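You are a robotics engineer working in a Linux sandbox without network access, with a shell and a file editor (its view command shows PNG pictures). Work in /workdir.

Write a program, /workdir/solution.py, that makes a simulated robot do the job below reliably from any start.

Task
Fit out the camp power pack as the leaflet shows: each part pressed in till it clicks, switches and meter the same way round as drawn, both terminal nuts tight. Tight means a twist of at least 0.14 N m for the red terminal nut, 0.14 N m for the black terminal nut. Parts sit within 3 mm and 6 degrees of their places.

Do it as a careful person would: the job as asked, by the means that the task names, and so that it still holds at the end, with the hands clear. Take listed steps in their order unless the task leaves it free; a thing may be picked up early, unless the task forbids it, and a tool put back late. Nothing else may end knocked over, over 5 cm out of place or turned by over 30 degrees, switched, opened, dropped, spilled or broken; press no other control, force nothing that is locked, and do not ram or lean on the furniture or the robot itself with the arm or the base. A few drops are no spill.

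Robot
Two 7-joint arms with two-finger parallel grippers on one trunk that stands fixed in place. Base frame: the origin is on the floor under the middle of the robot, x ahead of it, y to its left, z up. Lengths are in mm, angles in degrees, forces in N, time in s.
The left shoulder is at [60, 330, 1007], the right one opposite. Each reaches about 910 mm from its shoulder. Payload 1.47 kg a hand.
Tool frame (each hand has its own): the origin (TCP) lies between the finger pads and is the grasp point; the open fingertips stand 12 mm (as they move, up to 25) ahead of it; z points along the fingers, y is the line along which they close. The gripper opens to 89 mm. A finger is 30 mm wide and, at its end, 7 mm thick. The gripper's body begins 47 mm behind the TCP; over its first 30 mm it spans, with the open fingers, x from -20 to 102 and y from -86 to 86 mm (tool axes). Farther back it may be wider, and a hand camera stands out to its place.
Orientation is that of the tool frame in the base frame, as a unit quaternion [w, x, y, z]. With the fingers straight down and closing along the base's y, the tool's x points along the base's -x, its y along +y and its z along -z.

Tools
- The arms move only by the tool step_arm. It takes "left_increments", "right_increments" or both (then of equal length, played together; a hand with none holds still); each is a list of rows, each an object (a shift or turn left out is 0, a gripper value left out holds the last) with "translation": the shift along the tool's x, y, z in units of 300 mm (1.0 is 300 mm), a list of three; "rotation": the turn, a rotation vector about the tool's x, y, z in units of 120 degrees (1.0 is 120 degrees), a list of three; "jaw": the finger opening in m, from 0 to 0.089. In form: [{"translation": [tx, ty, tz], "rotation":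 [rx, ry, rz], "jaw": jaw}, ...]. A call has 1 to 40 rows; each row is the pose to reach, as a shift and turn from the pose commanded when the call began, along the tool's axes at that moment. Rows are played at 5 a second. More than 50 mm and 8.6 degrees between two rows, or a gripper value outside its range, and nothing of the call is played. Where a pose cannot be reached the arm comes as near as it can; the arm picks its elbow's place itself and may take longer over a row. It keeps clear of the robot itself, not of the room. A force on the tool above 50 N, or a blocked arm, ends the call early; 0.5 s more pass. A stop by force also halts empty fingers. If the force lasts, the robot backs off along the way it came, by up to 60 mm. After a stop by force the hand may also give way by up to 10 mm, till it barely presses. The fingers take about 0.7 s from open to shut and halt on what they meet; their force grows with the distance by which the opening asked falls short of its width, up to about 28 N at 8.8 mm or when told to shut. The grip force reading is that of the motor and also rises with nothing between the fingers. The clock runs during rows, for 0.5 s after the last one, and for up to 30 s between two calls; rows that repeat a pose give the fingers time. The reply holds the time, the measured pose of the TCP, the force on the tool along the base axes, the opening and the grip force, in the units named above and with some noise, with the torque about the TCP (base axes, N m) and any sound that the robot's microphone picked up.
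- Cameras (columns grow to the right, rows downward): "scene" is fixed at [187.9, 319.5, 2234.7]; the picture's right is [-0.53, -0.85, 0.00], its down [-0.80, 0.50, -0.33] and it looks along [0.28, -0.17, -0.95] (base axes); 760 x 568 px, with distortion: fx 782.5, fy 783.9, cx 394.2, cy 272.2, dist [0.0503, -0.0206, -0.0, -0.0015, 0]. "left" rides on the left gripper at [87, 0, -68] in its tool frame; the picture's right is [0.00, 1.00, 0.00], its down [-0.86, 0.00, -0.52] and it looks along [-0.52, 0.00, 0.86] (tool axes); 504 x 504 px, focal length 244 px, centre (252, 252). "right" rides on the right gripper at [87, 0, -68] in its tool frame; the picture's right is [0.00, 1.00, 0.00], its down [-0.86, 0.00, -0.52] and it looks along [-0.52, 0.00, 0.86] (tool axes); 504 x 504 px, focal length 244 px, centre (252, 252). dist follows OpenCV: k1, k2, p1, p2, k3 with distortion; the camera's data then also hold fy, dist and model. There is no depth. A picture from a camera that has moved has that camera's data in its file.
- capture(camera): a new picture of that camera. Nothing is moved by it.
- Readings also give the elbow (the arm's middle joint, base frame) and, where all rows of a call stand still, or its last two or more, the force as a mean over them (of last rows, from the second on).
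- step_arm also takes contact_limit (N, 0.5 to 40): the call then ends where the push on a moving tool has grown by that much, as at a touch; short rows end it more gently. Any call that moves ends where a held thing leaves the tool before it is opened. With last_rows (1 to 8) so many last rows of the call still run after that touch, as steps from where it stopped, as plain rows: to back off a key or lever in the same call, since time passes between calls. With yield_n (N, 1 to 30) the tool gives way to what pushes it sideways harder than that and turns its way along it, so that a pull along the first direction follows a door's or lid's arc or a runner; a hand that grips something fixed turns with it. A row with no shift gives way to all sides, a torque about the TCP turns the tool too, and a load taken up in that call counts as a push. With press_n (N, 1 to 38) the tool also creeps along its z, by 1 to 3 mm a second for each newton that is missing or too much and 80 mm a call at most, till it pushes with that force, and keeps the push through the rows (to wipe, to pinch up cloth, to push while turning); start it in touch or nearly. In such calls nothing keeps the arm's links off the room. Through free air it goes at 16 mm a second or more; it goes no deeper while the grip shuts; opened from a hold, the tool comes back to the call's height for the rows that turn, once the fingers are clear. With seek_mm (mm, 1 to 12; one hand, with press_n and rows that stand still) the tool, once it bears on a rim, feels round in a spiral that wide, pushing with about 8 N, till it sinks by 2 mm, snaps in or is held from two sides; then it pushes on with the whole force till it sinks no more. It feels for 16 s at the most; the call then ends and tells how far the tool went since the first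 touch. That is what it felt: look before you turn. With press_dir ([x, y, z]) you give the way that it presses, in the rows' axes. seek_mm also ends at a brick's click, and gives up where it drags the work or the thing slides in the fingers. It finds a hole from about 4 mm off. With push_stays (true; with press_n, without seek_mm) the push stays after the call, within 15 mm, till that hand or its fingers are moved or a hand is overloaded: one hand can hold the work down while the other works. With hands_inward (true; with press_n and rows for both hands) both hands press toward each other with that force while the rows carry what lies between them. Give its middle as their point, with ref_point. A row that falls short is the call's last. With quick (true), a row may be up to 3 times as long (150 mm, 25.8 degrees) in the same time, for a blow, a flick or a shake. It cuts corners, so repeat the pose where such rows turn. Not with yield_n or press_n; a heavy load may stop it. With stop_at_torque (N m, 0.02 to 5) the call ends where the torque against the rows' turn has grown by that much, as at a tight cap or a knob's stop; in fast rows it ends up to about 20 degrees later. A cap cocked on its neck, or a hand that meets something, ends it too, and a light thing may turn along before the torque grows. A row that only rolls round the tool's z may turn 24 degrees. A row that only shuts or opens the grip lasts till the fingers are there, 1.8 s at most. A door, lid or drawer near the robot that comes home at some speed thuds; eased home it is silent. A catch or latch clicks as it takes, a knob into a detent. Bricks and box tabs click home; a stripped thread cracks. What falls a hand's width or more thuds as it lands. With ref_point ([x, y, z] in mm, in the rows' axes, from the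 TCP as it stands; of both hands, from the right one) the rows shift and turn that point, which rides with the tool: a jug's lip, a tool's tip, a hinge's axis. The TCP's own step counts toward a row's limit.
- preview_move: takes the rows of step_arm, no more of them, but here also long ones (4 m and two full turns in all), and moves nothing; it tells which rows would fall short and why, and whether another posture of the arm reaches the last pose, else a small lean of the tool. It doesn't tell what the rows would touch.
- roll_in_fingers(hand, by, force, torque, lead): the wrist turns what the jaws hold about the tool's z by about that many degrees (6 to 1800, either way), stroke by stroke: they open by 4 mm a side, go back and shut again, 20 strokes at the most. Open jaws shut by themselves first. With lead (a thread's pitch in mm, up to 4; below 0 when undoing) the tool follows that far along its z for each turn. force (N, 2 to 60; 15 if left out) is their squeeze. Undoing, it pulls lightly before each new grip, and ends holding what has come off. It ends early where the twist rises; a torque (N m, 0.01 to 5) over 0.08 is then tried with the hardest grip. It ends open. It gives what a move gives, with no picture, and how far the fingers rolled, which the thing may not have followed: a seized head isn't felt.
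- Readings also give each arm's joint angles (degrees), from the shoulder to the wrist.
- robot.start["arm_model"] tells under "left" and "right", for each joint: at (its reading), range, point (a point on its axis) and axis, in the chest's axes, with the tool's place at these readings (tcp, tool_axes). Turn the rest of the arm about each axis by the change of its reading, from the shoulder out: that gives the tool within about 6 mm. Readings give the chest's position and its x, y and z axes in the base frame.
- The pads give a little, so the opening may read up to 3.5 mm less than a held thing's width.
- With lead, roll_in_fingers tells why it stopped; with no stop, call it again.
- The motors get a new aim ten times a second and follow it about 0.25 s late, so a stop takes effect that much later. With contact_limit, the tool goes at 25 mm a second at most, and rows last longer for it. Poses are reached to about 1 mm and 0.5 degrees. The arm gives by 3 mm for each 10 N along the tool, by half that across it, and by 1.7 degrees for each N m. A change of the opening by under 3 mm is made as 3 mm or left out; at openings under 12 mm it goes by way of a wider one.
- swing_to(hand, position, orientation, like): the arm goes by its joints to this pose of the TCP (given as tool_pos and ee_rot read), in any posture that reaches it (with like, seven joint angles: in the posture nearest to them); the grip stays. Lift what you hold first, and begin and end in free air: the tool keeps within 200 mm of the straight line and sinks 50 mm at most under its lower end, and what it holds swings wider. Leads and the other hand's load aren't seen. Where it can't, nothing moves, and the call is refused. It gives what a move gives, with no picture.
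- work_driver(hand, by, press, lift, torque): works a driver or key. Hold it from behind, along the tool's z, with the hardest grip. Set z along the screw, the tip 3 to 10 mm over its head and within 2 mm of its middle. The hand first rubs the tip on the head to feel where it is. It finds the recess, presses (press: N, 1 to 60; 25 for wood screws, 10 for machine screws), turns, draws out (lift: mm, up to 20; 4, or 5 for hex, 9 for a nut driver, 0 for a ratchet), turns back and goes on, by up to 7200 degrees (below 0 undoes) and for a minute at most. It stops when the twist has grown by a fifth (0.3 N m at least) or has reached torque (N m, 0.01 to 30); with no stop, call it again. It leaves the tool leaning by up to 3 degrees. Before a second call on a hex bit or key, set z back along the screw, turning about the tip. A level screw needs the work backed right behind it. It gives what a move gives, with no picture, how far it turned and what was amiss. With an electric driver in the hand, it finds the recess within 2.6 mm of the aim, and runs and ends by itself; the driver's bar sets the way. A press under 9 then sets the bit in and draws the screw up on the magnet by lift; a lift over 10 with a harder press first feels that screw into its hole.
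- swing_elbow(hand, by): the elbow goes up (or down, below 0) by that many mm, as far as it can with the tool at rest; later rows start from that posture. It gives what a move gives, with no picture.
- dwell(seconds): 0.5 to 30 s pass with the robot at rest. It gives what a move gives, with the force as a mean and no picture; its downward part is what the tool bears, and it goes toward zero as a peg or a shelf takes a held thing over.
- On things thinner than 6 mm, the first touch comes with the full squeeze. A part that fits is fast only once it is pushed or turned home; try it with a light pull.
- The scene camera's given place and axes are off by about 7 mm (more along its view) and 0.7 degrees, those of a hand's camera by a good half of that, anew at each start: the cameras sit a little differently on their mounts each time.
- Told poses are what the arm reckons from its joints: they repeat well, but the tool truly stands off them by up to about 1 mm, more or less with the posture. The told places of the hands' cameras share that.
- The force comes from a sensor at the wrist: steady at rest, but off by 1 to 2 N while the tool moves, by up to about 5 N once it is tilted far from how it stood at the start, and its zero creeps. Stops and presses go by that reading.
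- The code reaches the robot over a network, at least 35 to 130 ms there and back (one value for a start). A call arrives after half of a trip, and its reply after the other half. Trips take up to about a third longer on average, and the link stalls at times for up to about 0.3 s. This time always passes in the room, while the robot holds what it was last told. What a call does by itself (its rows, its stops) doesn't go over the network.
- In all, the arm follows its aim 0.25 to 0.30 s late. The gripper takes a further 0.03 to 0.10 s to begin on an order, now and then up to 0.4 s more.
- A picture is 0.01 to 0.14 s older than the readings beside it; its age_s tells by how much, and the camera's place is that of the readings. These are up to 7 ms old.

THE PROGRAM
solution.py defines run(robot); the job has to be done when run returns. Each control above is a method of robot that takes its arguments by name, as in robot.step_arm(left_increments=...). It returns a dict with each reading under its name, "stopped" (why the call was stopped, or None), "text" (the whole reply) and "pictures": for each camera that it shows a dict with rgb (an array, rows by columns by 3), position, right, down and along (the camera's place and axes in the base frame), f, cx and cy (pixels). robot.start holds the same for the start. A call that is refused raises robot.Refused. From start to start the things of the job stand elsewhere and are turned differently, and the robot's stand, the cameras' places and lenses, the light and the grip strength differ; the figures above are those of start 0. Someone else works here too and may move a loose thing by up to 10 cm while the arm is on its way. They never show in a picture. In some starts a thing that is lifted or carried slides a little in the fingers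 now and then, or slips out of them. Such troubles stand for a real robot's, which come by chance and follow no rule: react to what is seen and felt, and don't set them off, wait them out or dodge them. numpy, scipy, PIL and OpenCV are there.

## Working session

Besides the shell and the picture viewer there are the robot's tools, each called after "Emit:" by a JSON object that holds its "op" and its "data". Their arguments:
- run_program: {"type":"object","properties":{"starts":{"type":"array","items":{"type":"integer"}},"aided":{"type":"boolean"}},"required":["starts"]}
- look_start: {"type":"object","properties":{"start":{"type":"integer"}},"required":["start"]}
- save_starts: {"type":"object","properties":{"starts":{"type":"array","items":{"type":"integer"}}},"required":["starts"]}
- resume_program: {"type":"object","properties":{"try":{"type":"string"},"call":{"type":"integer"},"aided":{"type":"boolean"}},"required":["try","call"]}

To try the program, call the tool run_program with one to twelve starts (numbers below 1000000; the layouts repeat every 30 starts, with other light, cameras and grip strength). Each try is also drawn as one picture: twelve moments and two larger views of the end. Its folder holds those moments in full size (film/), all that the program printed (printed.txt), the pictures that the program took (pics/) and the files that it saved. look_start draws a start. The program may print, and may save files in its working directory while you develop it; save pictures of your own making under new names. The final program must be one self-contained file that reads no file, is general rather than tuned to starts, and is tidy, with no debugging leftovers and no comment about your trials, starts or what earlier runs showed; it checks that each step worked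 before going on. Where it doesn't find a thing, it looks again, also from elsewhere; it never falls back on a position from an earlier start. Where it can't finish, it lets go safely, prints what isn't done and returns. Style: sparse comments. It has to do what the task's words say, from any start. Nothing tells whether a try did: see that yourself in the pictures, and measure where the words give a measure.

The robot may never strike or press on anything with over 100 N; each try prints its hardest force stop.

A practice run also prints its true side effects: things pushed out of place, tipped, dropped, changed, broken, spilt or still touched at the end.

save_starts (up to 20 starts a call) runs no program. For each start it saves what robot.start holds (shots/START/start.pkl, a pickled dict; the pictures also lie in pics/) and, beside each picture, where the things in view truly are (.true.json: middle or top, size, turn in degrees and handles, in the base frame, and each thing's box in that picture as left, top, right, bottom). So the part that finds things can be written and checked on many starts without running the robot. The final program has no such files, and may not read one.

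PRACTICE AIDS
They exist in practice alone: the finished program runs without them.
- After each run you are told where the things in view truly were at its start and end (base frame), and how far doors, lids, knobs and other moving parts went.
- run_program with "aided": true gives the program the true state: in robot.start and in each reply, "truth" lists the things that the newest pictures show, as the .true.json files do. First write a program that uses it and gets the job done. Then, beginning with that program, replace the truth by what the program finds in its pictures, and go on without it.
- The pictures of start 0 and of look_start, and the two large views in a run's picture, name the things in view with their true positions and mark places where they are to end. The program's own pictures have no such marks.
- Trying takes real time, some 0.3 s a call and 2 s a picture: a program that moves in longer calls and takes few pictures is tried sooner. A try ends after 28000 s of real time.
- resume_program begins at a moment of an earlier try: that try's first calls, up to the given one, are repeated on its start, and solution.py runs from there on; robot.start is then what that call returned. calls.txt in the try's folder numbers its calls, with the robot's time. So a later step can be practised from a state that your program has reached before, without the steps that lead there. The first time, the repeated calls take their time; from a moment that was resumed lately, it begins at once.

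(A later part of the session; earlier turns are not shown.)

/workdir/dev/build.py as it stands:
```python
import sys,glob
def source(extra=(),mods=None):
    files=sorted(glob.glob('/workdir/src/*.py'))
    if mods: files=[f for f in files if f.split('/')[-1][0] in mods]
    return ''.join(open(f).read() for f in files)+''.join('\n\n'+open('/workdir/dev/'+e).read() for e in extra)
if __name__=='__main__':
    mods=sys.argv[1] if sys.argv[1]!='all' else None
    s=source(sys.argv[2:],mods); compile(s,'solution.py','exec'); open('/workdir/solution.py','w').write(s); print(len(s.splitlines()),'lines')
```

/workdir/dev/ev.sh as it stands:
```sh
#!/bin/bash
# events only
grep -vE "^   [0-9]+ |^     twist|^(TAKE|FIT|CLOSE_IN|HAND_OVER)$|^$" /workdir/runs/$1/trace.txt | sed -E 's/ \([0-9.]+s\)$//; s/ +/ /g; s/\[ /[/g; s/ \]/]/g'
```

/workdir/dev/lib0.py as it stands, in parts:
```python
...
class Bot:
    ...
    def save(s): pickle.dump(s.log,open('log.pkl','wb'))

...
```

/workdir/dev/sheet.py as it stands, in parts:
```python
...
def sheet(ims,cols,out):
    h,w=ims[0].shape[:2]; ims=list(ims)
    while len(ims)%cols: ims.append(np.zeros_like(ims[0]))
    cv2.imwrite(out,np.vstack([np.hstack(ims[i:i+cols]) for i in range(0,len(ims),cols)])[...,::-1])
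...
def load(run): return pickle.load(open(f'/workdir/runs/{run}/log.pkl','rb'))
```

View /workdir/runs/030_start46/film.png

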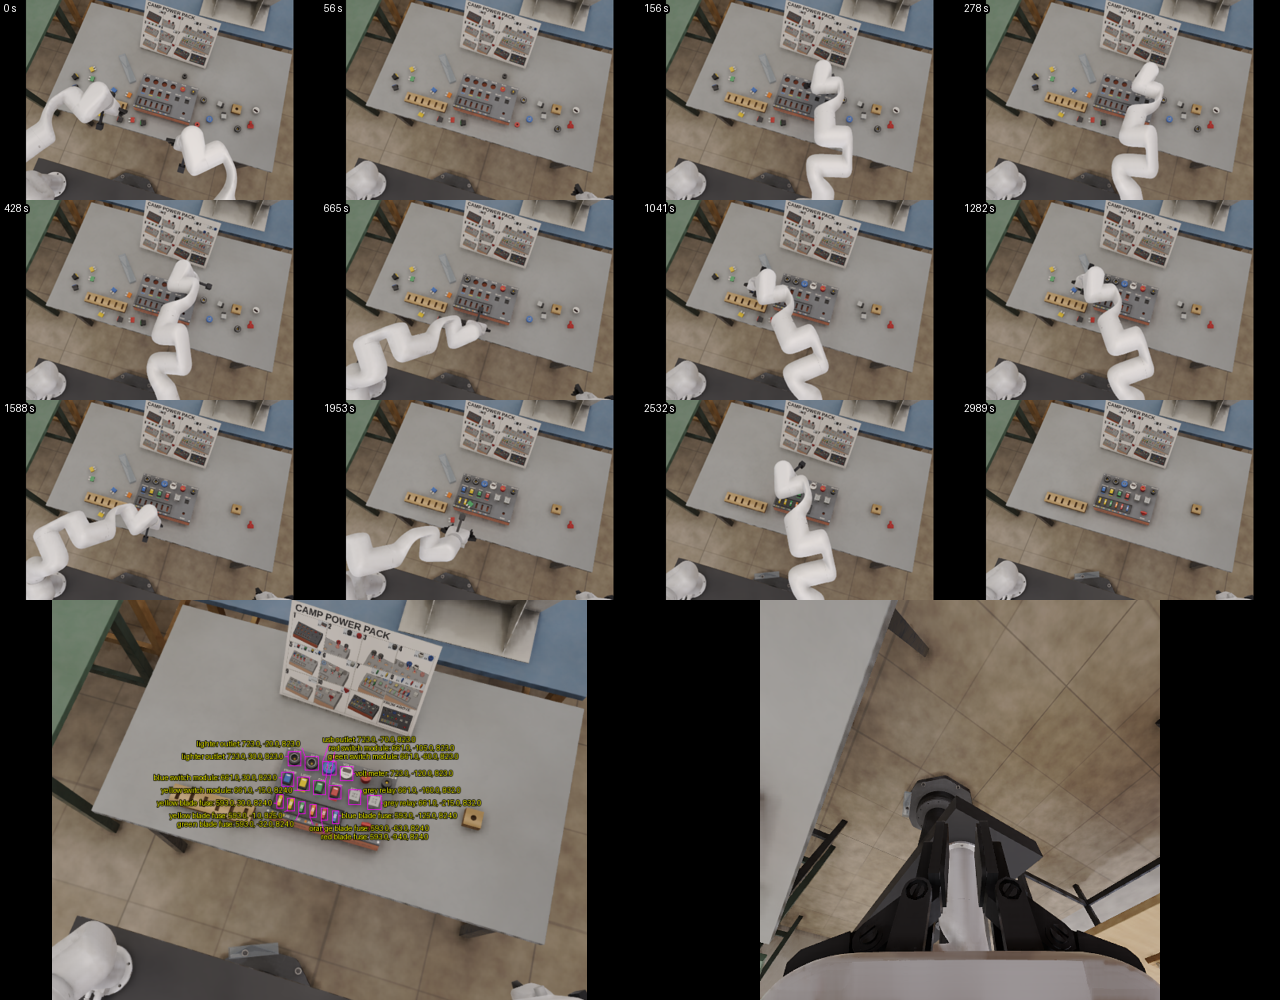

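```bash
cd /workdir; cat src/j_watch.py; grep -n "picture #" runs/030_start46/trace.txt | awk '{print $2, $4, $5}' | tr '\n' ';' | tail -c 900; grep -n "^STEP 1[89] \|^STEP [45] " runs/030_start46/trace.txt
```

```text
# ---------------------------------------------------------------- keeping watch

TABLE_SPOTS = ((70, 150, 350), (60, -190, 300), (280, -130, 300), (300, 110, 300), (510, 90, 300), (520, -130, 300))
SIDES = np.array([0, 25, -25, 50, -50, 90, -90, 180])


class Watcher(Planner):
    """Keeps what is known of the scene up to date."""

    def survey(self):
        world = self.world
        views = [self.view(hand, self.robot.start) for hand in HANDS]
        for hand in HANDS:
            self.park(hand)
        for _ in range(3):
            self.spot_pack(views)
            close, wide = [], []
            for hand in HANDS[::-1]:
                self.park(other(hand))
                close += self.look_round_pack(hand)
                wide += self.look_over_table(hand)
            world.pack = calibrate(close, world.pack, (10, 7, 5, 3, 2, 1.5))
            if support([Outline(v, PACK, world.pack) for v in close]) > 0.4:
                break
            views = close
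        else:
            raise Trouble("the pack does not look as expected")
        for view in wide:
            view.update()
        learn_grey(close + wide, world.pack)
        world.table, world.leaflet, _ = find_table(close + wide, world.pack)
        self.take_stock(close + wide)

    def spot_pack(self, views):
        """Finds the pack in these pictures, or else in new ones from above."""
        for y in (120, -120, 260, -260, None):
            pack, score = find_pack(views) if views else (None, 0.0)
            if score > 0.55:
                self.world.pack = calibrate(views, pack, (6, 4, 3))
                return
            if y is not None:
                hand = HANDS[y < 0]
                self.park(other(hand))
                views = [v for v in [self.look(hand, np.array([540, y, TABLE]), 440, SIDES)] if v]
        raise Trouble("the pack is not to be seen")

    def look_round_pack(self, hand):
        pack, side = self.world.pack, -np.sign(self.arms[hand].shoulder[1])
        out = heading(pack[:3, 3] - self.arms[hand].shoulder)
        views = [self.look(hand, apply(pack, (side * x, y, 0)), distance, sides, tilts) for x, y, distance, sides, tilts in (
            (40, 60, 400, (heading(pack[:3, 1]), out), (31, 40)),
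            (40, 0, 230, (out + 90, out + 60, out + 40), (31, 20, 10)),
            (40, 30, 250, (out + 150, out + 180), (0, -10, -20)),
            (60, -20, 170, (out - 90, out - 60, out - 40), (31, 20, 10)))]
        return [v for v in views if v]

    def look_over_table(self, hand, turn=0):
        pack, side = self.world.pack, -np.sign(self.arms[hand].shoulder[1])
        views = [self.look(hand, apply(pack, (side * x, y, -PACK_HEIGHT)), distance,
                           heading(pack[:3, 1]) + turn + SIDES, (31, 42, 18, 5)) for x, y, distance in TABLE_SPOTS]
        return [v for v in views if v]

    def take_stock(self, views):
        world = self.world
        world.things = [t for t in world.things if t.fitted or world.on_pack(t.middle)]
        world.things += discover([Sight(v, world) for v in views], apply(world.pack, (0, 100, 0)), 660, by_kind(self.missing()))

    def missing(self):
        """What the kit has and is not accounted for."""
        out = list(STOCK)
        for thing in self.world.things + [hold.thing for hold in self.held.values() if hold]:
            if (thing.kind, thing.colour) in out:
                out.remove((thing.kind, thing.colour))
        return out

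    def loads(self):
        return [apply(self.tool(hand) @ hold.pose, hold.thing.kind.shape.points) for hand, hold in self.held.items() if hold]

    def review(self, views, centre, radius=130.0, target=None):
        """Brings the things round a spot up to date; returns those that the views bear out."""
        world, seen, on_pack = self.world, [], self.world.on_pack(centre)
        sights = [Sight(view, world, on_pack) for view in views]
        for sight, thing in itertools.product(sights, world.loose()):
            sight.take(thing)
        for sight in sights:
            sight.hidden |= sight.view.mask(self.loads(), 4)
        for thing in sorted(world.loose(), key=lambda t: t is target):
            if np.linalg.norm((thing.middle - centre)[:2]) < radius + thing.kind.radius / 2 and world.on_pack(thing.middle) == on_pack:
                seen += [thing] if self.confirm(sights, thing, thing is target) else []
        wanted = {**by_kind([(t.kind, t.colour) for t in world.loose() if not on_pack]), **by_kind(self.missing())}
        for thing in sorted(discover(sights, centre, radius, wanted), key=lambda t: -t.fit):
            twins = [t for t in world.loose() if (t.kind, t.colour) == (thing.kind, thing.colour) and t not in seen
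                     and np.linalg.norm(t.middle - thing.middle) < 125]
            if (thing.kind, thing.colour) not in self.missing():
                if not twins or thing.fit < 0.45:
                    continue
                world.things.remove(twins[0])
            world.things.append(thing)
            seen.append(thing)
        return seen

    def confirm(self, sights, thing, closely):
        """Corrects a thing's pose, or forgets the thing if its place is bare; True if it was seen."""
        chosen = best_sights(sights, thing.middle, thing.kind.radius, thing)
        gain, area, unseen = explained(chosen, thing, thing)
        if area <= (0.6 if closely else 1.5) * unseen:
            return False
        best = Thing(thing.kind, thing.colour, thing.pose)
        value = worth(chosen, best, thing)
        if not value or best.fit < (0.7 if closely else 0.45):
            rival, more = identify(sights, thing.middle, {thing.kind: [thing.colour]}, thing)
            if more > 1.15 * value:
                best, value = rival, more
        if value:
            thing.pose, thing.fit = best.pose, best.fit
            if closely and thing.kind is FUSE:
                thing.colour = max(by_kind(STOCK)[FUSE], key=lambda colour: explained(
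                    chosen, Thing(FUSE, colour, thing.pose), thing)[0] + 0.2 * area * (colour == thing.colour))
        elif gain < -0.1 * area:
            self.forget(thing)
        for sight in sights:
            del sight.taken[thing]
            if thing in self.world.things:
                sight.take(thing)
        return value > 0

    def forget(self, thing):
        self.world.things.remove(thing)
        self.hints.append(thing.middle)

    def onlooker(self, spot):
        """The hand to look at a spot with; the other makes way."""
        hand = min(HANDS, key=lambda h: np.linalg.norm(spot - self.arms[h].shoulder) + 1000 * bool(self.held[h]))
        self.park(other(hand))
        return hand

    def look_at(self, spot, distance, radius, target=None):
        """Looks down on a spot from two or three sides and reviews what lies there."""
        hand, on_pack = self.onlooker(spot), self.world.on_pack(spot)
        spot = np.array([*spot[:2], self.world.pack[2, 3] if on_pack else TABLE])
        out = heading(spot - self.arms[hand].shoulder)
        ways = ((0, (31, 42, 18)), (75, (10, 25)), (-75, (10, 25)))[:2 + on_pack]
        views = [self.look(hand, spot, distance, out + turn + SIDES, tilts) for turn, tilts in ways]
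        return self.review([v for v in views if v], spot, radius, target) if any(views) else []

    def search(self, kind, colour):
        """Looks for a part that is not accounted for: where things have gone from, on the pack and over the table."""
        def wanted():
            return (kind, colour) in self.missing()

        del self.hints[:-3]
        while self.hints and wanted():
            self.look_at(self.hints.pop(), 300, 240)
        for turn in (0, 70):
            if wanted():
                views = []
                for hand in HANDS:
                    self.park(other(hand))
                    views += self.look_over_table(hand, turn)
                self.take_stock(views)
            for x in (-80, 80):
                if wanted():
                    self.look_at(apply(self.world.pack, (x, 0, 0)), 230 - turn / 2, 140)

    def candidates(self, kind, colour):
        """The loose parts of a kind and colour, those on the pack first; if none is known, they are looked for."""
        for again in (False, True):
            if again:
                self.search(kind, colour)
            found = [t for t in self.world.loose() if t.kind is kind and t.colour == colour]
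            if found:
                return [t for t in found if self.world.on_pack(t.middle)] or found
        raise Lost(f"the {colour} {kind.name} is not to be seen")

    def sight_pack(self, view, guess):
        """The pack's pose as a close view shows it."""
        world = self.world
        hidden = view.hidden | view.mask([apply(guess @ inv(world.pack), b) for b in world.fitted_bodies()] + self.loads(), 3)

        def outlines(T):
            return [Outline(view, PACK, T, hidden=hidden)]

        pack = refine(outlines, PACK, guess, (1, 1, 0.7, 0.02, 0.02, 0.2), (5, 3, 2, 1.5))
        return pack, support(outlines(pack))

    def screens(self):
        return np.concatenate([self.blocks(hand)[:13] for hand in HANDS] + [moved(PACK.blocks[:1], self.world.pack)])

    def has_slid(self, hand, view):
        """Looks whether the held part has slid along the pads, and if so notes where to."""
        hold, tool, screens = self.held[hand], self.tool(hand), self.screens()
        if hold.thing.kind is COVER:
            return False
        pivot, turns = shift(z=tip(hold.width) - 5), np.arange(-21, 22, 3)
        moves = np.array([(x, 0, z) for x in np.arange(-4.5, 4.6, 0.75) for z in np.arange(-0.75, 10, 0.75)])
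        poses = [pivot @ pose(rot(EY, turn)) @ inv(pivot) @ hold.pose for turn in turns]
        scores = np.array([ShadedOutline(view, hold.thing.kind.shape, tool @ T, hold.thing.colour, screens=screens).scores(
            tool @ T, moves @ tool[:3, :3].T, tool[:3, 1]) for T in poses])
        in_place = scores[np.abs(turns) <= 3][:, np.abs(moves).max(1) < 1].max()
        scores -= 0.2 * ((turns[:, None] / 20) ** 2 + (moves[:, 0] / 5) ** 2 + ((moves[:, 2] - 2) / 9) ** 2)
        turn, move = np.unravel_index(np.argmax(scores), scores.shape)
        if scores[turn, move] < in_place + 0.2:
            return False
        hold.pose = shift(*moves[move]) @ poses[turn]
        return True

    def locate(self, hand, view, ground="table", sigma=(0.8, 0.2, 0.4, 0.2, 0.5, 0.3)):
        """Makes small corrections to where a part sits in the fingers."""
        hold, tool, screens = self.held[hand], self.tool(hand), self.screens()
        thing, shape = hold.thing, hold.thing.kind.shape
        hold.pose = inv(tool) @ refine(lambda T: [Outline(view, shape, T, thing.colour, ground=ground, screens=screens)],
                                       shape, tool @ hold.pose, sigma, (5, 3.5, 2, 1.5), tool[:3, :3])

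    def read_marks(self, hand, view):
        """Corrects how far a round part is turned in the fingers, by the straight marks on its top."""
        hold, turns = self.held[hand], np.arange(-30, 30.1, 0.5)
        P = square((0, 0, hold.thing.kind.shape.hi[2]), 60, 0.25)
        inside, sharpness = ramp(np.linalg.norm(P[..., :2], axis=2), 15.5, 13.5), []
        for turn in turns:
            top = view.read(view.project(apply(self.tool(hand) @ hold.pose @ pose(rot(EZ, turn)), P))).mean(2)
            sharpness.append(sum(((slope * inside).sum(1 - axis) ** 2).sum() for axis, slope in enumerate(np.gradient(top))))
        if max(sharpness) > 2.5 * min(sharpness):
            hold.pose = hold.pose @ pose(rot(EZ, turns[np.argmax(sharpness)]))
eft;1450 #177 left;1453 #178 left;1457 #179 right;1460 #180 right;1463 #181 right;1466 #182 right;1469 #183 right;1472 #184 right;1475 #185 right;1478 #186 right;1481 #187 right;1484 #188 right;1487 #189 right;1490 #190 right;1496 #191 left;1499 #192 left;1502 #193 left;1505 #194 left;1508 #195 left;1511 #196 left;1515 #197 right;1518 #198 right;1521 #199 right;1524 #200 right;1527 #201 right;1530 #202 right;1533 #203 right;1536 #204 right;1539 #205 right;1542 #206 right;1545 #207 right;1548 #208 right;1554 #209 left;1557 #210 left;1560 #211 left;1563 #212 left;1566 #213 left;1569 #214 left;1573 #215 right;1576 #216 right;1579 #217 right;1582 #218 right;1585 #219 right;1588 #220 right;1591 #221 right;1594 #222 right;1597 #223 right;1600 #224 right;1603 #225 right;1606 #226 right;1611 #227 right;1620 #228 right;1625 #229 right;1632 #230 left;1647 #231 left;1649 #232 right;1660 #233 right;425:STEP 4 blue USB outlet call 353 t=691
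519:STEP 5 white volt meter call 424 t=827
1654:STEP 18 clear cover call 1331 t=2384
1911:STEP 19 red key call 1607 t=2872
```

```bash
cd /workdir; cat src/b_models.py src/l_fit.py src/m_job.py
```

```text
# ---------------------------------------------------------------- the kit

TABLE, PACK_HEIGHT = 740.0, 85.0

# Colours as multiples of the table's; "paint" stands for the colour of the single part.
COLOURS = {name: np.array(rgb) for name, rgb in dict(
    table=(1, 1, 1), face=(0.85, 0.85, 0.9), black=(0.33, 0.33, 0.35), white=(1.4, 1.4, 1.4),
    grey=(1.1, 1.1, 1.1), red=(1.25, 0.42, 0.38), green=(0.38, 0.87, 0.47), blue=(0.52, 0.73, 1.1),
    yellow=(1.4, 1.25, 0.4), orange=(1.4, 0.85, 0.4), wood=(1.15, 0.97, 0.7), hole=(0.42, 0.28, 0.24),
    glass=(0.55, 0.52, 0.52), brass=(1.3, 1.1, 0.35), clear=(0.95, 1.0, 1.05), case=(0.8, 0.38, 0.22), paper=(1.3, 1.28, 1.28)).items()}


class Kind:
    """A kind of thing, its z axis as when fitted.

    `downs`: rough directions that may point down at rest. `turns`: how many ways round look
    alike (0: any). `foot` and `head`: the solid to grip at either end, and the height that
    the pads must stay under or over. `sink`: depth of its lower end under the pack's face.
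    """

    def __init__(self, name, solids, downs, turns, foot=None, head=None, sink=0.0):
        self.name, self.shape, self.turns = name, Shape(solids), turns
        self.foot, self.head, self.sink = foot, head, sink
        facets = ConvexHull(self.shape.points).equations
        self.rests = []
        for down in downs:
            facet = facets[np.argmax(facets[:, :3] @ unit(down))]
            R = Rotation.align_vectors([-EZ], [facet[:3]])[0].as_matrix()
            middle = R @ self.shape.middle
            self.rests.append(pose(R, (-middle[0], -middle[1], -facet[3])))
        self.usual = sum(abs(rest[2, 0]) > 0.9 for rest in self.rests[:2]) if abs(self.rests[0][2, 0]) > 0.9 else 1
        self.radius = float(np.linalg.norm(self.shape.points - self.shape.middle, axis=1).max())
        self.ways = [(k, yaw) for k, rest in enumerate(self.rests)
                     for yaw in np.arange(0, 360 / (turns or 360) if abs(rest[2, 2]) > 0.99 else 360,
                                          15 if self.radius < 50 else 5)]


def outlet(name, turns, marks):
    solids = [disc(28, (0, 17), "paint", chamfer=(1.2, 0)), disc(36, (17, 29), "paint", chamfer=(0, 1))]
    return Kind(name, solids + marks, [-EZ, (1, 0, -0.25), EZ], turns, (0, 15.0), (1, 19.0), 16.5)


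NUT = Kind("nut", [disc(28, (0, 18), "paint"), disc(10.5, 18, "hole")],
           [-EZ, EX], 0, (0, 15.0), (0, 4.0), -5.0)
LIGHTER = outlet("lighter outlet", 0, [disc(23.2, 29, "white"), disc(20.7, 29.05, "black")])
USB = outlet("USB outlet", 2, [box(11.6, 4, 29, "black", (0, y)) for y in (-5, 5)])
METER = outlet("volt meter", 1, [box(24, 11, 29, "glass", (0, 4.8))])
SWITCH = Kind("switch", [box(18, 26, (0, 17), "black", chamfer=(1.2, 0)), box(24, 32, (17, 26), "black"),
                         box(17, 24, (26, 29.5), "paint"), box(10, 3.5, 29.5, "white", (0, 7.5))],
              [(1, 0, -0.19), (-1, 0, -0.19), -EZ, (0, 1, -0.19), (0, -1, -0.19), EZ],
              1, (0, 15.0), (1, 18.7), 16.0)
RELAY = Kind("relay", [box(22, 22, (0, 12), "black", chamfer=(1.2, 0)), box(28, 28, (12, 37), "paint")],
             [EX, -EZ, EZ], 4, (1, 22.0), (1, 26.0), 11.6)
FUSE = Kind("fuse", [box(9, 29, (12, 34), "paint", chamfer=(1.3, 0))]
            + [box(0.9, 8, (0, 12), "white", (0, y)) for y in (-8, 8)],
            [EX, EY, EZ, -EZ], 2, (0, 21.5), (0, 25.0), 18.0)
COVER = Kind("cover", [box(190, 42, (0, 24), "paint")], [-EZ], 2, (0, 6.0), (0, 10.0))
KEY = Kind("key", [disc(14, (0, 17), "paint", chamfer=(1.2, 0)), disc(24, (17, 21), "paint"),
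                   box(33.5, 7.6, (21, 41), "paint", chamfer=(0.8, 0.8))],
           [(0, 1, 0.4), EX, EZ, -EZ], 2, (0, 15.0), (2, 25.0), 17.0)
RACK = Kind("rack", [box(240, 56, (0, 22), "paint")]
            + [box(11, 31, 22, "hole", (x, 0)) for x in range(-100, 101, 40)], [-EZ], 2)
BLOCK = Kind("block", [box(50, 50, (0, 24), "paint"), disc(16, 24, "hole")], [-EZ], 4)

# The leaflet's steps in order: kind, colour, and place on the pack's face.
STEPS = ([(NUT, "red", 75, 68), (NUT, "black", 135, 68), (LIGHTER, "black", -130, 68),
          (LIGHTER, "black", -80, 68), (USB, "blue", -30, 68), (METER, "white", 20, 68)]
         + [(SWITCH, c, -130 + 45 * k, 6) for k, c in enumerate(("blue", "yellow", "green", "red"))]
         + [(RELAY, "grey", 60, 6), (RELAY, "grey", 115, 6)]
         + [(FUSE, c, -130 + 31 * k, -62)
            for k, c in enumerate(("yellow", "yellow", "green", "orange", "red", "blue"))]
         + [(COVER, "clear", -52.5, -62), (KEY, "red", 115, -62)])


def pack_shape():
    """The empty pack; its origin is the middle of its face, x runs along the rows."""
    solids = [box(320, 200, (-PACK_HEIGHT, 0), "face")]
    solids += [disc(6, 0, "white", (x, y)) for x in (-154.4, 154.4) for y in (-94.2, 94.2)]
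    solids += [box(195, 3, (0, 5), "black", (-52.5, -62 + y)) for y in (-23.6, 23.6)]
    solids += [box(3, 44.2, (0, 5), "black", (-52.5 + x, -62)) for x in (-96, 96)]
    for kind, colour, x, y in STEPS:
        if kind is NUT:
            solids += [disc(28, (0, 5), colour, (x, y)), disc(8, (5, 17), "brass", (x, y), (0, 1))]
        elif kind is SWITCH:
            solids += [box(18.7, 26.7, 0, "hole", (x, y)), box(22, 5, 0, colour, (x, y - 21))]
        elif kind is RELAY:
            solids += [box(22.7, 22.7, 0, "black", (x, y))]
        elif kind is FUSE:
            solids += [box(9.65, 29.6, 0, "hole", (x, y)), box(6, 7, 0, colour, (x - 11, y - 32.7))]
        elif kind is not COVER:
            solids += [disc(14.7 if kind is KEY else 28.7, 0, "hole", (x, y))]
    return Shape(solids, 2.5)


PACK = pack_shape()

# The leaflet on its stand; the origin is the middle of its lower edge.
LEAFLET = Shape([box(420, 297, (-3, 0), "paper", (0, 148.5))], 6.0)
LEAFLET_SLOPE = 60.0


# ---------------------------------------------------------------- fitting

PITCH, TIGHT = 1.25, 0.25
GENTLE, FIRM, HARD = (6, 8), (12, 15, 19, 22, 25, 28, 28), (12, 20, 26, 31, 35, 39, 42, 44, 44)


class Fitter(Handler):
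    """Presses parts in and screws nuts on."""

    def hover(self, hand):
        """Brings the held part just over its place; returns its pose when fitted, and the nut's stroke."""
        hold, world = self.held[hand], self.world
        kind = hold.thing.kind
        for _ in range(3):
            for short in (0, 3, 7):
                q, cost, strokes = (a[0] for a in self.seating(hand, kind, [inv(hold.pose)], [hold.width], short))
                if np.isfinite(cost.min()):
                    break
            else:
                raise Trouble(f"the {hold.thing} cannot be fitted the way it is held")
            seats = self.site @ shift(z=-kind.sink) @ symmetries(kind)
            above = shift(z=kind.sink + mouth(kind) + 14) @ seats @ inv(hold.pose)
            way = np.argmin(cost + self.detour(hand, world.pack @ above) / 3)
            self.travel(hand, world.pack @ above[way], q[way])
            view = self.picture(hand)
            self.check(hand, self.now)
            pack, fit = self.sight_pack(view, world.pack)
            if fit < 0.3 or gap(pack, world.pack)[0] > 4:
                self.find_pack_again()
                continue
            if self.has_slid(hand, view):
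                raise Trouble(f"the {hold.thing} slid in the fingers")
            before = hold.pose
            self.locate(hand, view, "face")
            if kind in (USB, METER):
                self.read_marks(hand, view)
            if np.all(np.array(gap(before, hold.pose)) < (3, 4)):
                self.go(hand, pack @ shift(z=kind.sink + mouth(kind) + 5) @ seats[way] @ inv(hold.pose), 40)
                self.zero[hand] = self.force(hand)
                return pack @ seats[way], strokes[way]
        raise Trouble(f"the {hold.thing} could not be lined up with its place")

    def find_pack_again(self):
        """Looks at the pack from above with a free hand, in case it has been moved."""
        world = self.world
        hand = self.onlooker(world.pack[:3, 3])
        view = self.look(hand, world.pack[:3, 3], 400, heading(world.pack[:3, 3] - self.arms[hand].shoulder) + SIDES)
        self.park(hand)
        found = [self.sight_pack(view, T) for T in (world.pack, find_pack([view])[0])] if view else []
        pack, fit = max(found, key=lambda f: f[1], default=(None, 0.0))
        if fit < 0.3:
            raise Trouble("the pack is not to be seen")
        for thing in world.things:
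            if thing.fitted:
                thing.pose = pack @ inv(world.pack) @ thing.pose
        world.pack, self.known = pack, {}

    def height(self, hand, seat):
        """How far the held part stands over its seat."""
        return (self.tool(hand) @ self.held[hand].pose - seat)[2, 3]

    def press(self, hand, forces, depth):
        """Pushes down ever harder, till it clicks or the tool has sunk by `depth`; returns the force borne."""
        floor, borne = self.tool(hand)[2, 3] - depth, 0.0
        if self.load(hand)[2] < 3.5:
            self.lower(hand, depth)
        for force in forces:
            if self.clicked or self.tool(hand)[2, 3] < floor + 0.5:
                break
            self.bear(hand, force)
            borne = self.load(hand)[2]
            if not self.clicked and borne < 0.4 * force:
                self.unload(hand)
                self.lower(hand, max(1.0, self.tool(hand)[2, 3] - floor))
        return borne

    def seek(self, hand):
        """Feels round for the hole; True if the tool sank."""
        self.unload(hand)
        before, down = self.tool(hand), -self.tool(hand)[2, :3]
        self.check(hand, self.play(hand, [before] * 5, press_n=9, seek_mm=5, press_dir=down.tolist()))
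        self.unload(hand)
        return (before - self.tool(hand))[2, 3] > 1.8

    def wriggle(self, hand, seat):
        """Rocks the held part about on its place under a light push, so that a far end drops in."""
        self.unload(hand)
        tool, moves = self.tool(hand), ((2, 0, 0), (-2, 0, 0), (0, 1.2, 0), (0, -1.2, 0), (0, 0, 1), (0, 0, -1), (0, 0, 0))
        poses = [seat @ pose(rot(EZ, turn), (x, y, 0)) @ inv(seat) @ tool for x, y, turn in moves for _ in range(4)]
        self.check(hand, self.play(hand, poses, press_n=8, press_dir=(-tool[2, :3]).tolist()))
        self.unload(hand)

    def fit(self, hand):
        """Fits the held part and makes sure of it."""
        self.park(other(hand))
        thing = self.held[hand].thing
        seat, stroke = self.hover(hand)
        self.clicked = False
        went_in = self.screw_on(hand, seat, stroke) if thing.kind is NUT else self.press_in(hand, seat)
        if not went_in and self.pull_out(hand):
            raise Trouble(f"the {thing} does not go into its place")
        self.secure(hand, seat, went_in)

    def secure(self, hand, seat, tight, fast=False):
        """Lets go of a part that stands in its place, and sees that it is home."""
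        self.unload(hand)
        thing = self.let_go(hand, 9)
        thing.pose = seat
        self.fallen.append((thing, seat[:3, 3]))
        self.rise(hand, 50)
        if thing.kind is NUT:
            home = tight and self.sits_low(hand, thing)
        else:
            home = self.clicked or self.push_home(hand, thing) or fast and self.sits_low(hand, thing)
        if not home:
            raise Trouble(f"the {thing} is not home")
        self.fallen.pop()
        thing.fitted = True
        self.world.things.append(thing)

    def square_up(self, hand, seat):
        """Turns a round part that stands in its hole the way it is drawn."""
        self.unload(hand)
        self.read_marks(hand, self.picture(hand))
        T = self.tool(hand) @ self.held[hand].pose
        turn = wrap(heading(seat[:3, 0]) - heading(T[:3, 0]))
        if 1 < abs(turn) < 20:
            self.check(hand, self.line(hand, T @ pose(rot(EZ, turn)) @ inv(self.held[hand].pose), hold=1))

    def press_in(self, hand, seat):
        """Presses the held part in, feeling for the hole where it bears on a rim; True if it went in."""
        kind, stuck = self.held[hand].thing.kind, False
        rim = kind.sink + mouth(kind) - 1.5
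        for attempt in range(6):
            self.press(hand, GENTLE, self.height(hand, seat) + 2.5)
            firmly = stuck or self.height(hand, seat) < 8.5
            if firmly and not self.clicked:
                if kind in (USB, METER):
                    self.square_up(hand, seat)
                self.press(hand, FIRM, self.height(hand, seat) + 2.5)
            if self.clicked:
                break
            if kind is COVER and attempt == 0:
                self.wriggle(hand, seat)
                continue
            stuck = self.height(hand, seat) < 3 or not self.seek(hand)
            if stuck and (firmly or self.height(hand, seat) > rim):
                break
        return self.clicked or self.height(hand, seat) < min(rim, 10.5)

    def push_home(self, hand, thing):
        """Presses on a part that stands in its place with the shut fingertips; True if it clicks."""
        R = self.tool(hand)[:3, :3]
        top = apply(thing.pose, (0, 0, thing.kind.shape.hi[2]))
        self.jaws(hand, 0)
        self.go(hand, pose(R, top - lowest(hand_blocks(0.0)[:2], R) + 16 * EZ), 60)
        self.zero[hand] = self.force(hand)
        self.press(hand, HARD, 28)
        self.unload(hand)
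        self.rise(hand, 40)
        return self.clicked

    def retake(self, thing):
        """Grips a part that stands in its place and lays it aside; if it is fast, finishes it off and returns True."""
        kind = thing.kind
        hand = min(HANDS, key=lambda h: self.head_costs(h, kind).min())
        grasp = head_grasps(kind)[np.argmin(self.head_costs(hand, kind))]
        q, cost, strokes = (a[0] for a in self.seating(hand, kind, [grasp.pose], [grasp.width]))
        way = np.argmin(cost)
        thing.pose = seat = self.world.pack @ self.site @ shift(z=-kind.sink) @ symmetries(kind)[way]
        self.park(other(hand))
        self.park(hand)
        self.open_to(hand, grasp.width + 10)
        self.travel(hand, seat @ grasp.pose @ shift(z=-STAND_OFF), q[way])
        in_hand = self.grip(hand, thing, Grasp(grasp.pose, grasp.width, 0.0, False))
        self.held[hand], self.clicked = Hold(thing, in_hand, self.opening(hand), pose()), False
        if self.pull_out(hand):
            self.set_aside(hand)
            return False
        self.secure(hand, seat, kind is NUT and self.tighten(hand, seat, strokes[way]), fast=True)
        return True

    def sits_low(self, hand, thing):
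        """False if a picture shows that a part stands proud of its place."""
        view, shape, screens = self.picture(hand), thing.kind.shape, self.screens()

        def outlines(T):
            return [Outline(view, shape, T, thing.colour, ground="face", screens=screens)]

        poses = [refine(outlines, shape, shift(z=z) @ thing.pose, (0.3, 0.3, 2, 0.5, 0.5, 2), (3, 2, 1.5)) for z in (0, 3, 6)]
        fit, proud = max((support(outlines(T)), (T - thing.pose)[2, 3]) for T in poses)
        return fit < 0.4 or proud < 3.5

    def twist(self, hand, axis):
        """The torque on the tool about an upright axis."""
        lever = (self.tool(hand)[:3, 3] - axis) / 1000
        return self.now[hand + "_wrist_torque"][2] + np.cross(lever, self.load(hand))[2]

    def screw_on(self, hand, seat, stroke):
        """Sets the held nut on its stud and tightens it; True once it is tight."""
        self.press(hand, (4, 5, 5), self.height(hand, seat) - 3)
        if self.height(hand, seat) > 9.5:
            self.seek(hand)
            self.press(hand, (4, 4), 6)
        return 3.5 < self.height(hand, seat) < 9.5 and self.tighten(hand, seat, stroke)

    def tighten(self, hand, seat, stroke):
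        """Turns the held nut stroke by stroke; True once it is tight."""
        hold, start, above = self.held[hand], self.tool(hand), max(self.height(hand, seat), 0)
        axis = (start @ hold.pose)[:3, 3]

        def about(degrees):
            return shift(*axis) @ pose(rot(EZ, degrees)) @ shift(*-axis)

        def arc(T, first, last, step=8):
            return [about(a) @ T for a in np.linspace(first, last, int(np.ceil(abs(last - first) / step)) + 1)[1:]]

        total, stopped, free = 0.0, False, 0.0
        while total < 3600:
            self.bear(hand, 3.0)
            if stopped:
                for _ in range(int(min(stroke, 60) // 3)):
                    self.check(hand, self.play(hand, arc(self.tool(hand), 0, -3), hold=2))
                    if self.twist(hand, axis) - free > TIGHT:
                        return True
                stopped = self.twist(hand, axis) - free > 0.1
                if self.twist(hand, axis) - free > 0.17:
                    return True
            else:
                reply = self.play(hand, arc(self.tool(hand), 0, -stroke), stop_at_torque=0.12)
                self.check(hand, reply)
                stopped = bool(reply["stopped"])
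            turned = (heading(start[:3, 1]) - heading(self.tool(hand)[:3, 1]) + 20) % 360 - 20
            total += max(turned, 20)
            self.unload(hand, 5.0)
            self.jaws(hand, hold.width + 9)
            back = arc(shift(z=-min(above, total / 360 * PITCH)) @ start, -max(turned, 1), 0, 15)
            self.play(hand, back, hold=1, quick=True)
            self.zero[hand] = self.force(hand)
            free = self.twist(hand, axis)
            self.jaws(hand, hold.width - 12)
        return False


# ---------------------------------------------------------------- the job

class Job(Fitter):
    """Works through the leaflet's steps."""

    def step(self, kind, colour, x, y):
        """Fits one part, taking up the work again after mishaps."""
        self.aim_at(x, y)
        for _ in range(10):
            try:
                if not self.gather(kind):
                    self.bring(kind, colour)
                return
            except Lost:
                raise
            except Exception as trouble:
                print(f"{colour} {kind.name}: {trouble}")
                self.known = {}
                self.recover()
        raise Trouble(f"the {colour} {kind.name} could not be fitted")

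    def gather(self, kind):
        """Looks for what has slipped: on the pack, in its place and on the table; True if it ends up fitted."""
        world = self.world
        while self.fallen:
            thing, spot = self.fallen.pop()
            self.mislaid.append((thing.kind, thing.colour))
            nearest = apply(world.pack, np.clip(apply(inv(world.pack), spot), (-110, -50, 0), (110, 50, 0)))
            if np.linalg.norm((nearest - spot)[:2]) < 130:
                self.find_pack_again()
                self.look_at(nearest, 240, 200)
            place = (world.pack @ self.site)[:2, 3]
            there = [t for t in world.loose() if t.kind is kind
                     and np.linalg.norm(t.middle[:2] - place) < (20 if world.in_doubt(t) else 6 * t.upright)]
            world.things = [t for t in world.things if t not in there]
            if not there and self.mislaid[-1] in self.missing():
                self.look_at(spot * (1, 1, 0), 300, 240)
            in_place = thing.kind is kind and (there or np.linalg.norm(spot[:2] - place) < 40)
            if in_place and self.mislaid[-1] in self.missing() and self.retake(thing):
                return True
        while self.mislaid:
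            self.search(*self.mislaid.pop())
        return False

    def bring(self, kind, colour):
        if any(self.held.values()):
            raise Trouble("a hand is not free")
        if kind is COVER:
            self.free_key()
        hand = self.fetch(kind, colour)
        if self.held[hand].rest[2, 2] < 0.9:
            self.hand_over(hand)
            hand = other(hand)
        self.fit(hand)

    def free_key(self):
        """Moves the key out now if that takes the cover, which will not be at hand later."""
        for _ in range(3):
            key = self.candidates(KEY, "red")[0]
            plan = None if self.any_picks(key) else self.slide_plan(key)
            if not (isinstance(plan, Slide) and plan.means == "stick"):
                return
            self.slide(plan)

    def recover(self):
        """Frees the hands and lays down what they hold."""
        for hand in sorted(HANDS, key=lambda h: bool(self.held[h])):
            for _ in range(3):
                try:
                    self.draw_back(hand)
                    if self.held[hand]:
                        self.set_aside(hand)
                    self.park(hand)
                    break
                except Exception as trouble:
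                    print(f"{hand} hand: {trouble}")

    def draw_back(self, hand):
        self.unload(hand, 8.0)
        if self.room(hand, [self.tool(hand)], None, self.world.obstacles())[0] < 25 and not self.pull_out(hand):
            spot = self.tool(hand)[:3, 3]
            if self.held[hand] and self.world.on_pack(spot):
                self.fallen.append((self.let_go(hand, 9), spot))
                self.rise(hand, 50)

    def finish(self):
        """Takes the hands clear; what cannot be set aside is put down where it is."""
        self.recover()
        for hand in HANDS:
            with contextlib.suppress(Trouble):
                if self.held[hand]:
                    self.lower(hand, self.tool(hand)[2, 3] - TABLE)
                    self.let_go(hand, 14)
                    self.rise(hand, 120)


def run(robot):
    job, done = Job(robot), 0
    try:
        job.survey()
        for step in STEPS:
            job.step(*step)
            done += 1
    except Trouble as trouble:
        print(f"Stopped: {trouble}.")
    job.finish()
    if done < len(STEPS):
        print("Not fitted: " + ", ".join(f"{colour} {kind.name}" for kind, colour, _, _ in STEPS[done:]))
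    else:
        print("All parts are fitted.")
```

```bash
cd /workdir/dev; export OMP_NUM_THREADS=1 OPENBLAS_NUM_THREADS=1; cat t_yaw.py; cat sheet.py; sed -n '1654,1720p' ../runs/030_start46/trace.txt | grep -E "picture|LOOK|FAULT|SEARCH|FIND" ; cat > t_tmp.py <<'E'
from off import *
L=pickle.load(open('/workdir/runs/030_start46/log.pkl','rb'))
ims=[]
for k in (160,161,162,163,164,165):
    ims.append(cv2.imdecode(np.frombuffer(L[k][1]['rgb'],np.uint8),1))
    print(k,[ (t['name'],t['centre'],t.get('tilt')) for t in L[k][2].get('truth',[]) if 'cover' in t['name']])
from PIL import Image
Image.fromarray(np.vstack([np.hstack(ims[:3]),np.hstack(ims[3:])])).save('/tmp/a.png')
E
python t_tmp.py
```

```text
from off import *
# for each aided run: believed in-hand yaw vs truth at each held picture of USB / meter
for run in sorted(glob.glob('/workdir/runs/029_*')):
    run=run.split('/')[-1]
    L,S=[pickle.load(open(f'/workdir/runs/{run}/{f}.pkl','rb')) for f in ('log','states')]
    last={}
    for k,(hand,pic,now) in enumerate(L):
        s=S.get(k)
        if not s: continue
        for t in now.get('truth',[]):
            if 'usb' in t['name'] or 'meter' in t['name']: last[t['name']]=(k,t['yaw'],t['tilt'],t['centre'])
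        for h,(th,T,w,rest) in s['held'].items():
            if th[0] in ('USB outlet','volt meter'):
                tr=[t for t in now.get('truth',[]) if ('usb' if th[0][0]=='U' else 'meter') in t['name']]
                R=Rotation.from_quat(np.roll(now[h+'_ee_rot'],-1)).as_matrix()
                W=pose(R,now[h+'_tool_pos'])@T
                print(run,k,hand,h,th[0],'bel yaw %.1f z %.2f'%(heading(W[:3,0]),W[2,2]),[(t['yaw'],t['tilt']) for t in tr], 'pack %.1f'%heading(s['pack'][:3,0]))
    print('   END',{k:v[:3] for k,v in last.items()})
import pickle,cv2,numpy as np,sys
def sheet(ims,cols,out):
    h,w=ims[0].shape[:2]; ims=list(ims)
    while len(ims)%cols: ims.append(np.zeros_like(ims[0]))
    cv2.imwrite(out,np.vstack([np.hstack(ims[i:i+cols]) for i in range(0,len(ims),cols)])[...,::-1])
def up(im,k): return cv2.resize(np.ascontiguousarray(im),None,fx=k,fy=k,interpolation=cv2.INTER_CUBIC)
def load(run): return pickle.load(open(f'/workdir/runs/{run}/log.pkl','rb'))
   1336 picture #147 left
   1345 picture #148 left
FAULT face [-88. -86. 115.]
FIND_PACK_AGAIN
   1357 picture #149 right
LOOK_AT
   1361 picture #150 right
   1364 picture #151 right
   1367 picture #152 right
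LOOK_AT
   1370 picture #153 right
   1373 picture #154 right
SEARCH clear cover
   1380 picture #155 left
   1383 picture #156 left
   1386 picture #157 left
   1389 picture #158 left
   1392 picture #159 left
160 []
161 []
162 []
163 []
164 []
165 []
```

```bash
cd /workdir/dev; export OMP_NUM_THREADS=1 OPENBLAS_NUM_THREADS=1; cat > t_tmp.py <<'E'
from off import *
L=pickle.load(open('/workdir/runs/030_start46/log.pkl','rb'))
ims=[]
for k in range(149,155):
    ims.append(cv2.imdecode(np.frombuffer(L[k][1]['rgb'],np.uint8),1)[::-1,::-1])
    print(k,[ (t['name'],t['centre'],t.get('tilt')) for t in L[k][2].get('truth',[]) if 'cover' in t['name']])
sheet(ims,3,'/tmp/a.png')
E
python t_tmp.py
```

```text
149 []
150 []
151 []
152 []
153 []
154 []
```

View /tmp/a.png

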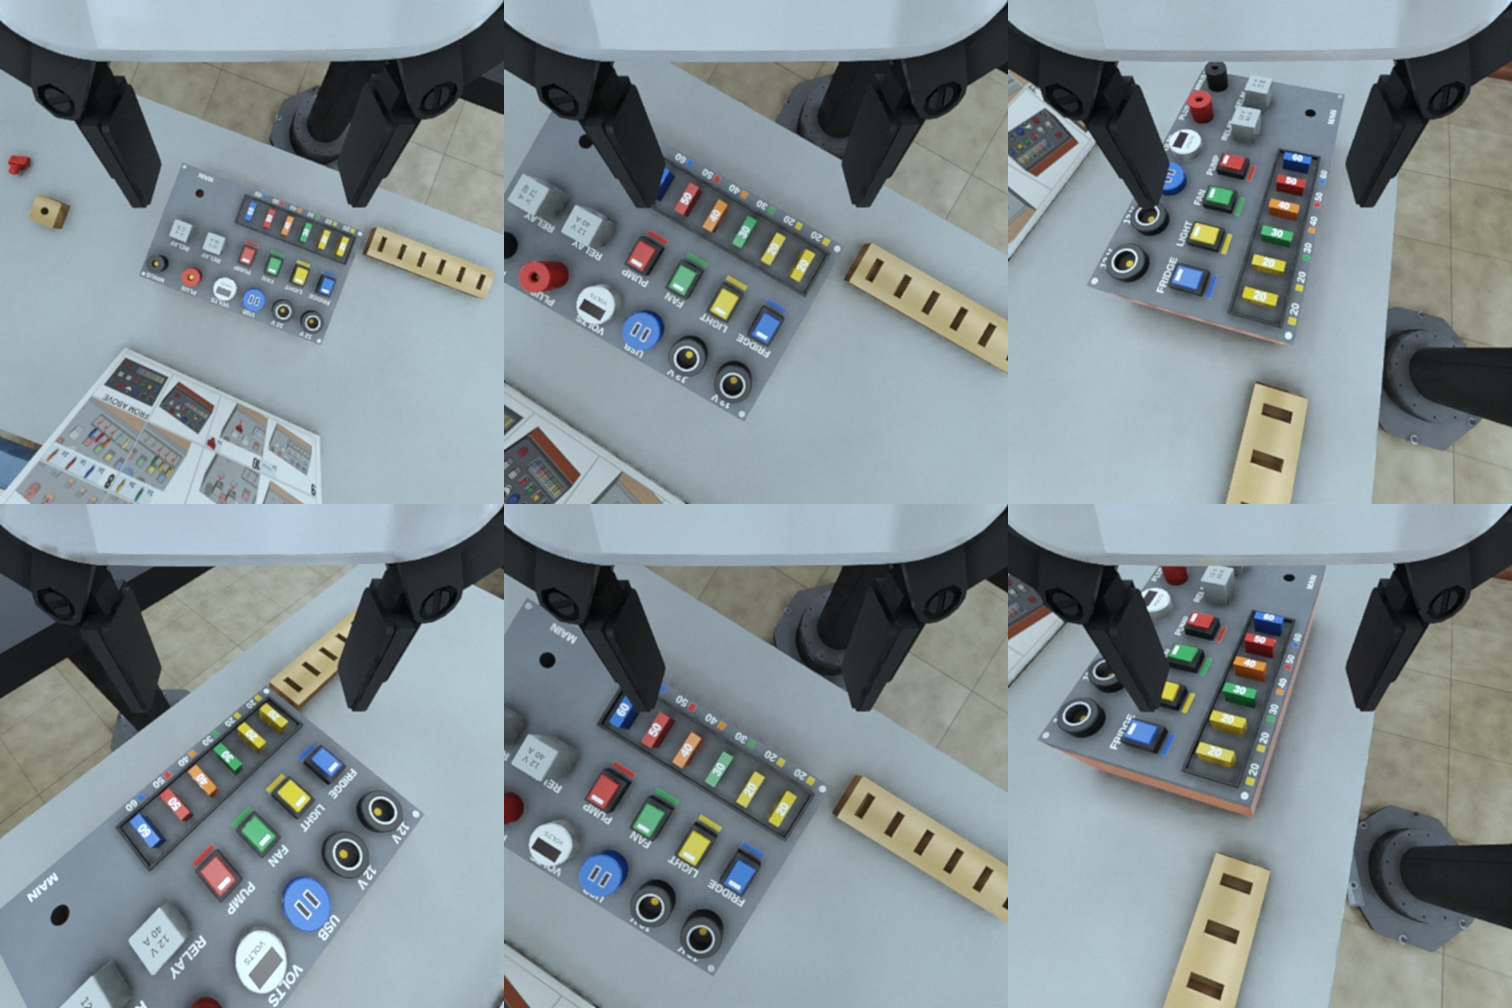

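View /workdir/runs/030_start46/film/11_2989s.png

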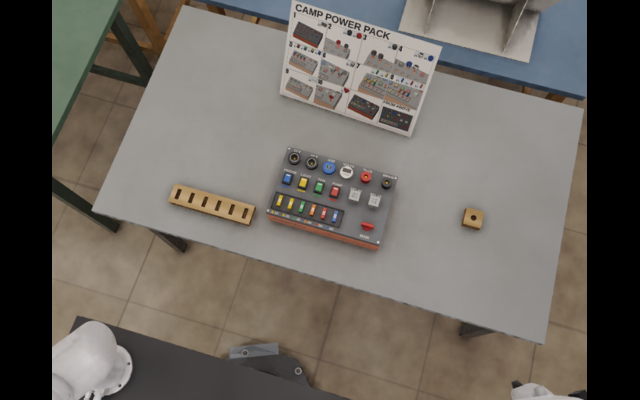

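```bash
cd /workdir; bash dev/ev.sh 030_start37 | awk -v s="^STEP 18 " '$0~s{f=1;print;next} /^STEP/{f=0} f' | grep -v "^ " | head -120
```

```text
STEP 18 clear cover call 1642 t=2820
PLAN 0.8 clear cover left at [662. 422. 752.] lean 0 w42 o56 snug=True to None
CONFIRM* clear cover True fit 0.62 moved [-2.2 -1.2] 0.2
PACK 0.62 [-0.3 0.5 0.8] [-0. -0. -0.]
LOCATE 0 [-0.1 0.4 0.4] [0. 0.4 0.3]
FAULT face [14. -14. 113.]
TROUBLE in fit: the clear cover slipped out of the fingers
RECOVER
GATHER [('clear cover', array([540., 36., 938.]))]
FIND_PACK_AGAIN
PACK 0.64 [0. -0.2 -0.] [-0. -0. -0.]
PACK 0.40 [-23.6 -0.3 0.1] [0. 0. -0.1]
LOOK_AT
DISCOVER 1 ['clear cover [485. 43. 845.] r0 0.47']
PLAN 19.9 clear cover right at [485. 43. 845.] lean 14 w42 o56 snug=True to [461. -239. 740.]
CONFIRM* clear cover True fit 0.70 moved [6.5 -2.] 10.4
PLAN 21.5 clear cover right at [490. 42. 831.] lean 5 w42 o56 snug=False to [461. -239. 740.]
CONFIRM* clear cover True fit 0.59 moved [-0.8 -1.4] 9.0
PLAN 18.7 clear cover right at [489. 39. 841.] lean 7 w42 o56 snug=True to [461. -239. 740.]
CONFIRM* clear cover True fit 0.50 moved [-0.3 0.] 0.7
PULL_OUT True
LAY_DOWN
LOCATE 0 [-0.3 -0.1 -0.3] [0. -0.1 0.1]
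CONFIRM* clear cover True fit 0.26 moved [-2.2 -2.2] 0.9
PLAN 0.7 clear cover right at [459. -240. 752.] lean 0 w42 o56 snug=True to None
CONFIRM* clear cover True fit 0.23 moved [0.1 0.2] 0.0
PACK 0.63 [0.1 1.9 -0.1] [-0. 0. -0.3]
LOCATE 0 [-0.2 0.2 -0.] [0. 0.5 -0.1]
PRESSED False 10N h=16.7
WRIGGLE
PRESSED False 8N h=15.9
SEEK False
SEATED False False err [0.9 -9. 16.] [0.7 -0.5 -0.1] F=0
PULL_OUT True
TROUBLE in fit: the clear cover does not go into its place
RECOVER
PULL_OUT True
SET_ASIDE
LAY_DOWN
LOCATE 0 [-0.2 0.1 -0.7] [-0. -0.7 0.4]
CONFIRM* clear cover True fit 0.22 moved [0.2 -1.] 0.6
PLAN 0.7 clear cover right at [462. -240. 752.] lean 0 w42 o56 snug=True to None
CONFIRM* clear cover True fit 0.24 moved [1. 0.] 0.1
PACK 0.54 [-0.3 1.7 -0.1] [-0. -0. -0.1]
LOCATE 0 [-0.2 0.2 0.] [0. 0.6 0.3]
PRESSED False 10N h=16.1
WRIGGLE
PRESSED False 7N h=15.7
SEEK False
SEATED False False err [-0.6 -7.1 15.5] [0.6 -0.8 -0.3] F=2
PULL_OUT True
TROUBLE in fit: the clear cover does not go into its place
RECOVER
PULL_OUT True
SET_ASIDE
LAY_DOWN
LOCATE 0 [-0.1 0.1 -0.7] [-0. -0.9 -0.]
CONFIRM* clear cover True fit 0.23 moved [-1.2 -0.7] 0.4
PLAN 0.7 clear cover right at [459. -240. 752.] lean 0 w42 o56 snug=True to None
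CONFIRM* clear cover True fit 0.29 moved [-0. -0.3] 0.1
PACK 0.60 [0. 1.7 -0.1] [-0. 0. -0.2]
LOCATE 0 [-0.1 0.1 -0.1] [0. 0.3 0.1]
PRESSED False 6N h=16.3
WRIGGLE
PRESSED False 9N h=15.6
SEEK False
SEATED False False err [-5.3 -6.6 15.5] [0.6 -0.7 0.] F=2
PULL_OUT True
TROUBLE in fit: the clear cover does not go into its place
RECOVER
SET_ASIDE
LAY_DOWN
LOCATE 0 [-0.3 0.2 -0.6] [0. -0.6 0.2]
CONFIRM* clear cover True fit 0.24 moved [1. -0.9] 0.4
PLAN 0.7 clear cover right at [462. -239. 752.] lean 0 w42 o56 snug=True to None
CONFIRM* clear cover True fit 0.22 moved [-0. -0.1] 0.0
PACK 0.59 [0. 1.7 -0.1] [-0. 0. -0.2]
LOCATE 0 [-0.4 0.2 -0.] [0. 0.5 0.3]
PRESSED False 8N h=15.8
WRIGGLE
PRESSED False 6N h=15.3
SEEK False
PRESSED False 8N h=14.4
PRESSED False 28N h=13.6
SEEK False
SEATED False False err [5.6 -11.1 12.7] [0.8 -0.7 0.2] F=1
PULL_OUT True
TROUBLE in fit: the clear cover does not go into its place
RECOVER
PULL_OUT True
SET_ASIDE
LAY_DOWN
LOCATE 0 [-0.1 -0.3 -0.9] [-0. -0. -0.2]
CONFIRM* clear cover True fit 0.26 moved [0.5 -1.9] 0.6
PLAN 0.7 clear cover right at [463. -239. 752.] lean 0 w42 o56 snug=True to None
CONFIRM* clear cover True fit 0.28 moved [1.1 0.4] 0.0
PACK 0.54 [-0.1 1.7 0.] [-0. -0. -0.1]
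LOCATE 0 [0.8 0.1 0.] [0. 0.5 0.2]
PRESSED False 5N h=15.8
WRIGGLE
PRESSED False 8N h=15.5
SEEK False
PRESSED False 7N h=14.6
PRESSED False 29N h=13.7
SEEK False
SEATED False False err [7.5 -11.6 13.3] [0.6 -0.9 0.3] F=3
PULL_OUT True
TROUBLE in fit: the clear cover does not go into its place
RECOVER
PULL_OUT True
SET_ASIDE
LAY_DOWN
LOCATE 0 [-0.4 -0.3 -0.7] [-0. -0.8 -0.3]
CONFIRM* clear cover True fit 0.21 moved [-0.7 -1.6] 0.5
PLAN 0.7 clear cover right at [460. -240. 752.] lean 0 w42 o56 snug=True to None
CONFIRM* clear cover True fit 0.27 moved [0.2 -0.1] 0.1
PACK 0.62 [0.2 1.9 -0.] [-0. 0. -0.2]
LOCATE 0 [0.5 0.1 0.5] [0. 1.3 0.1]
PRESSED False 7N h=16.4
WRIGGLE
```

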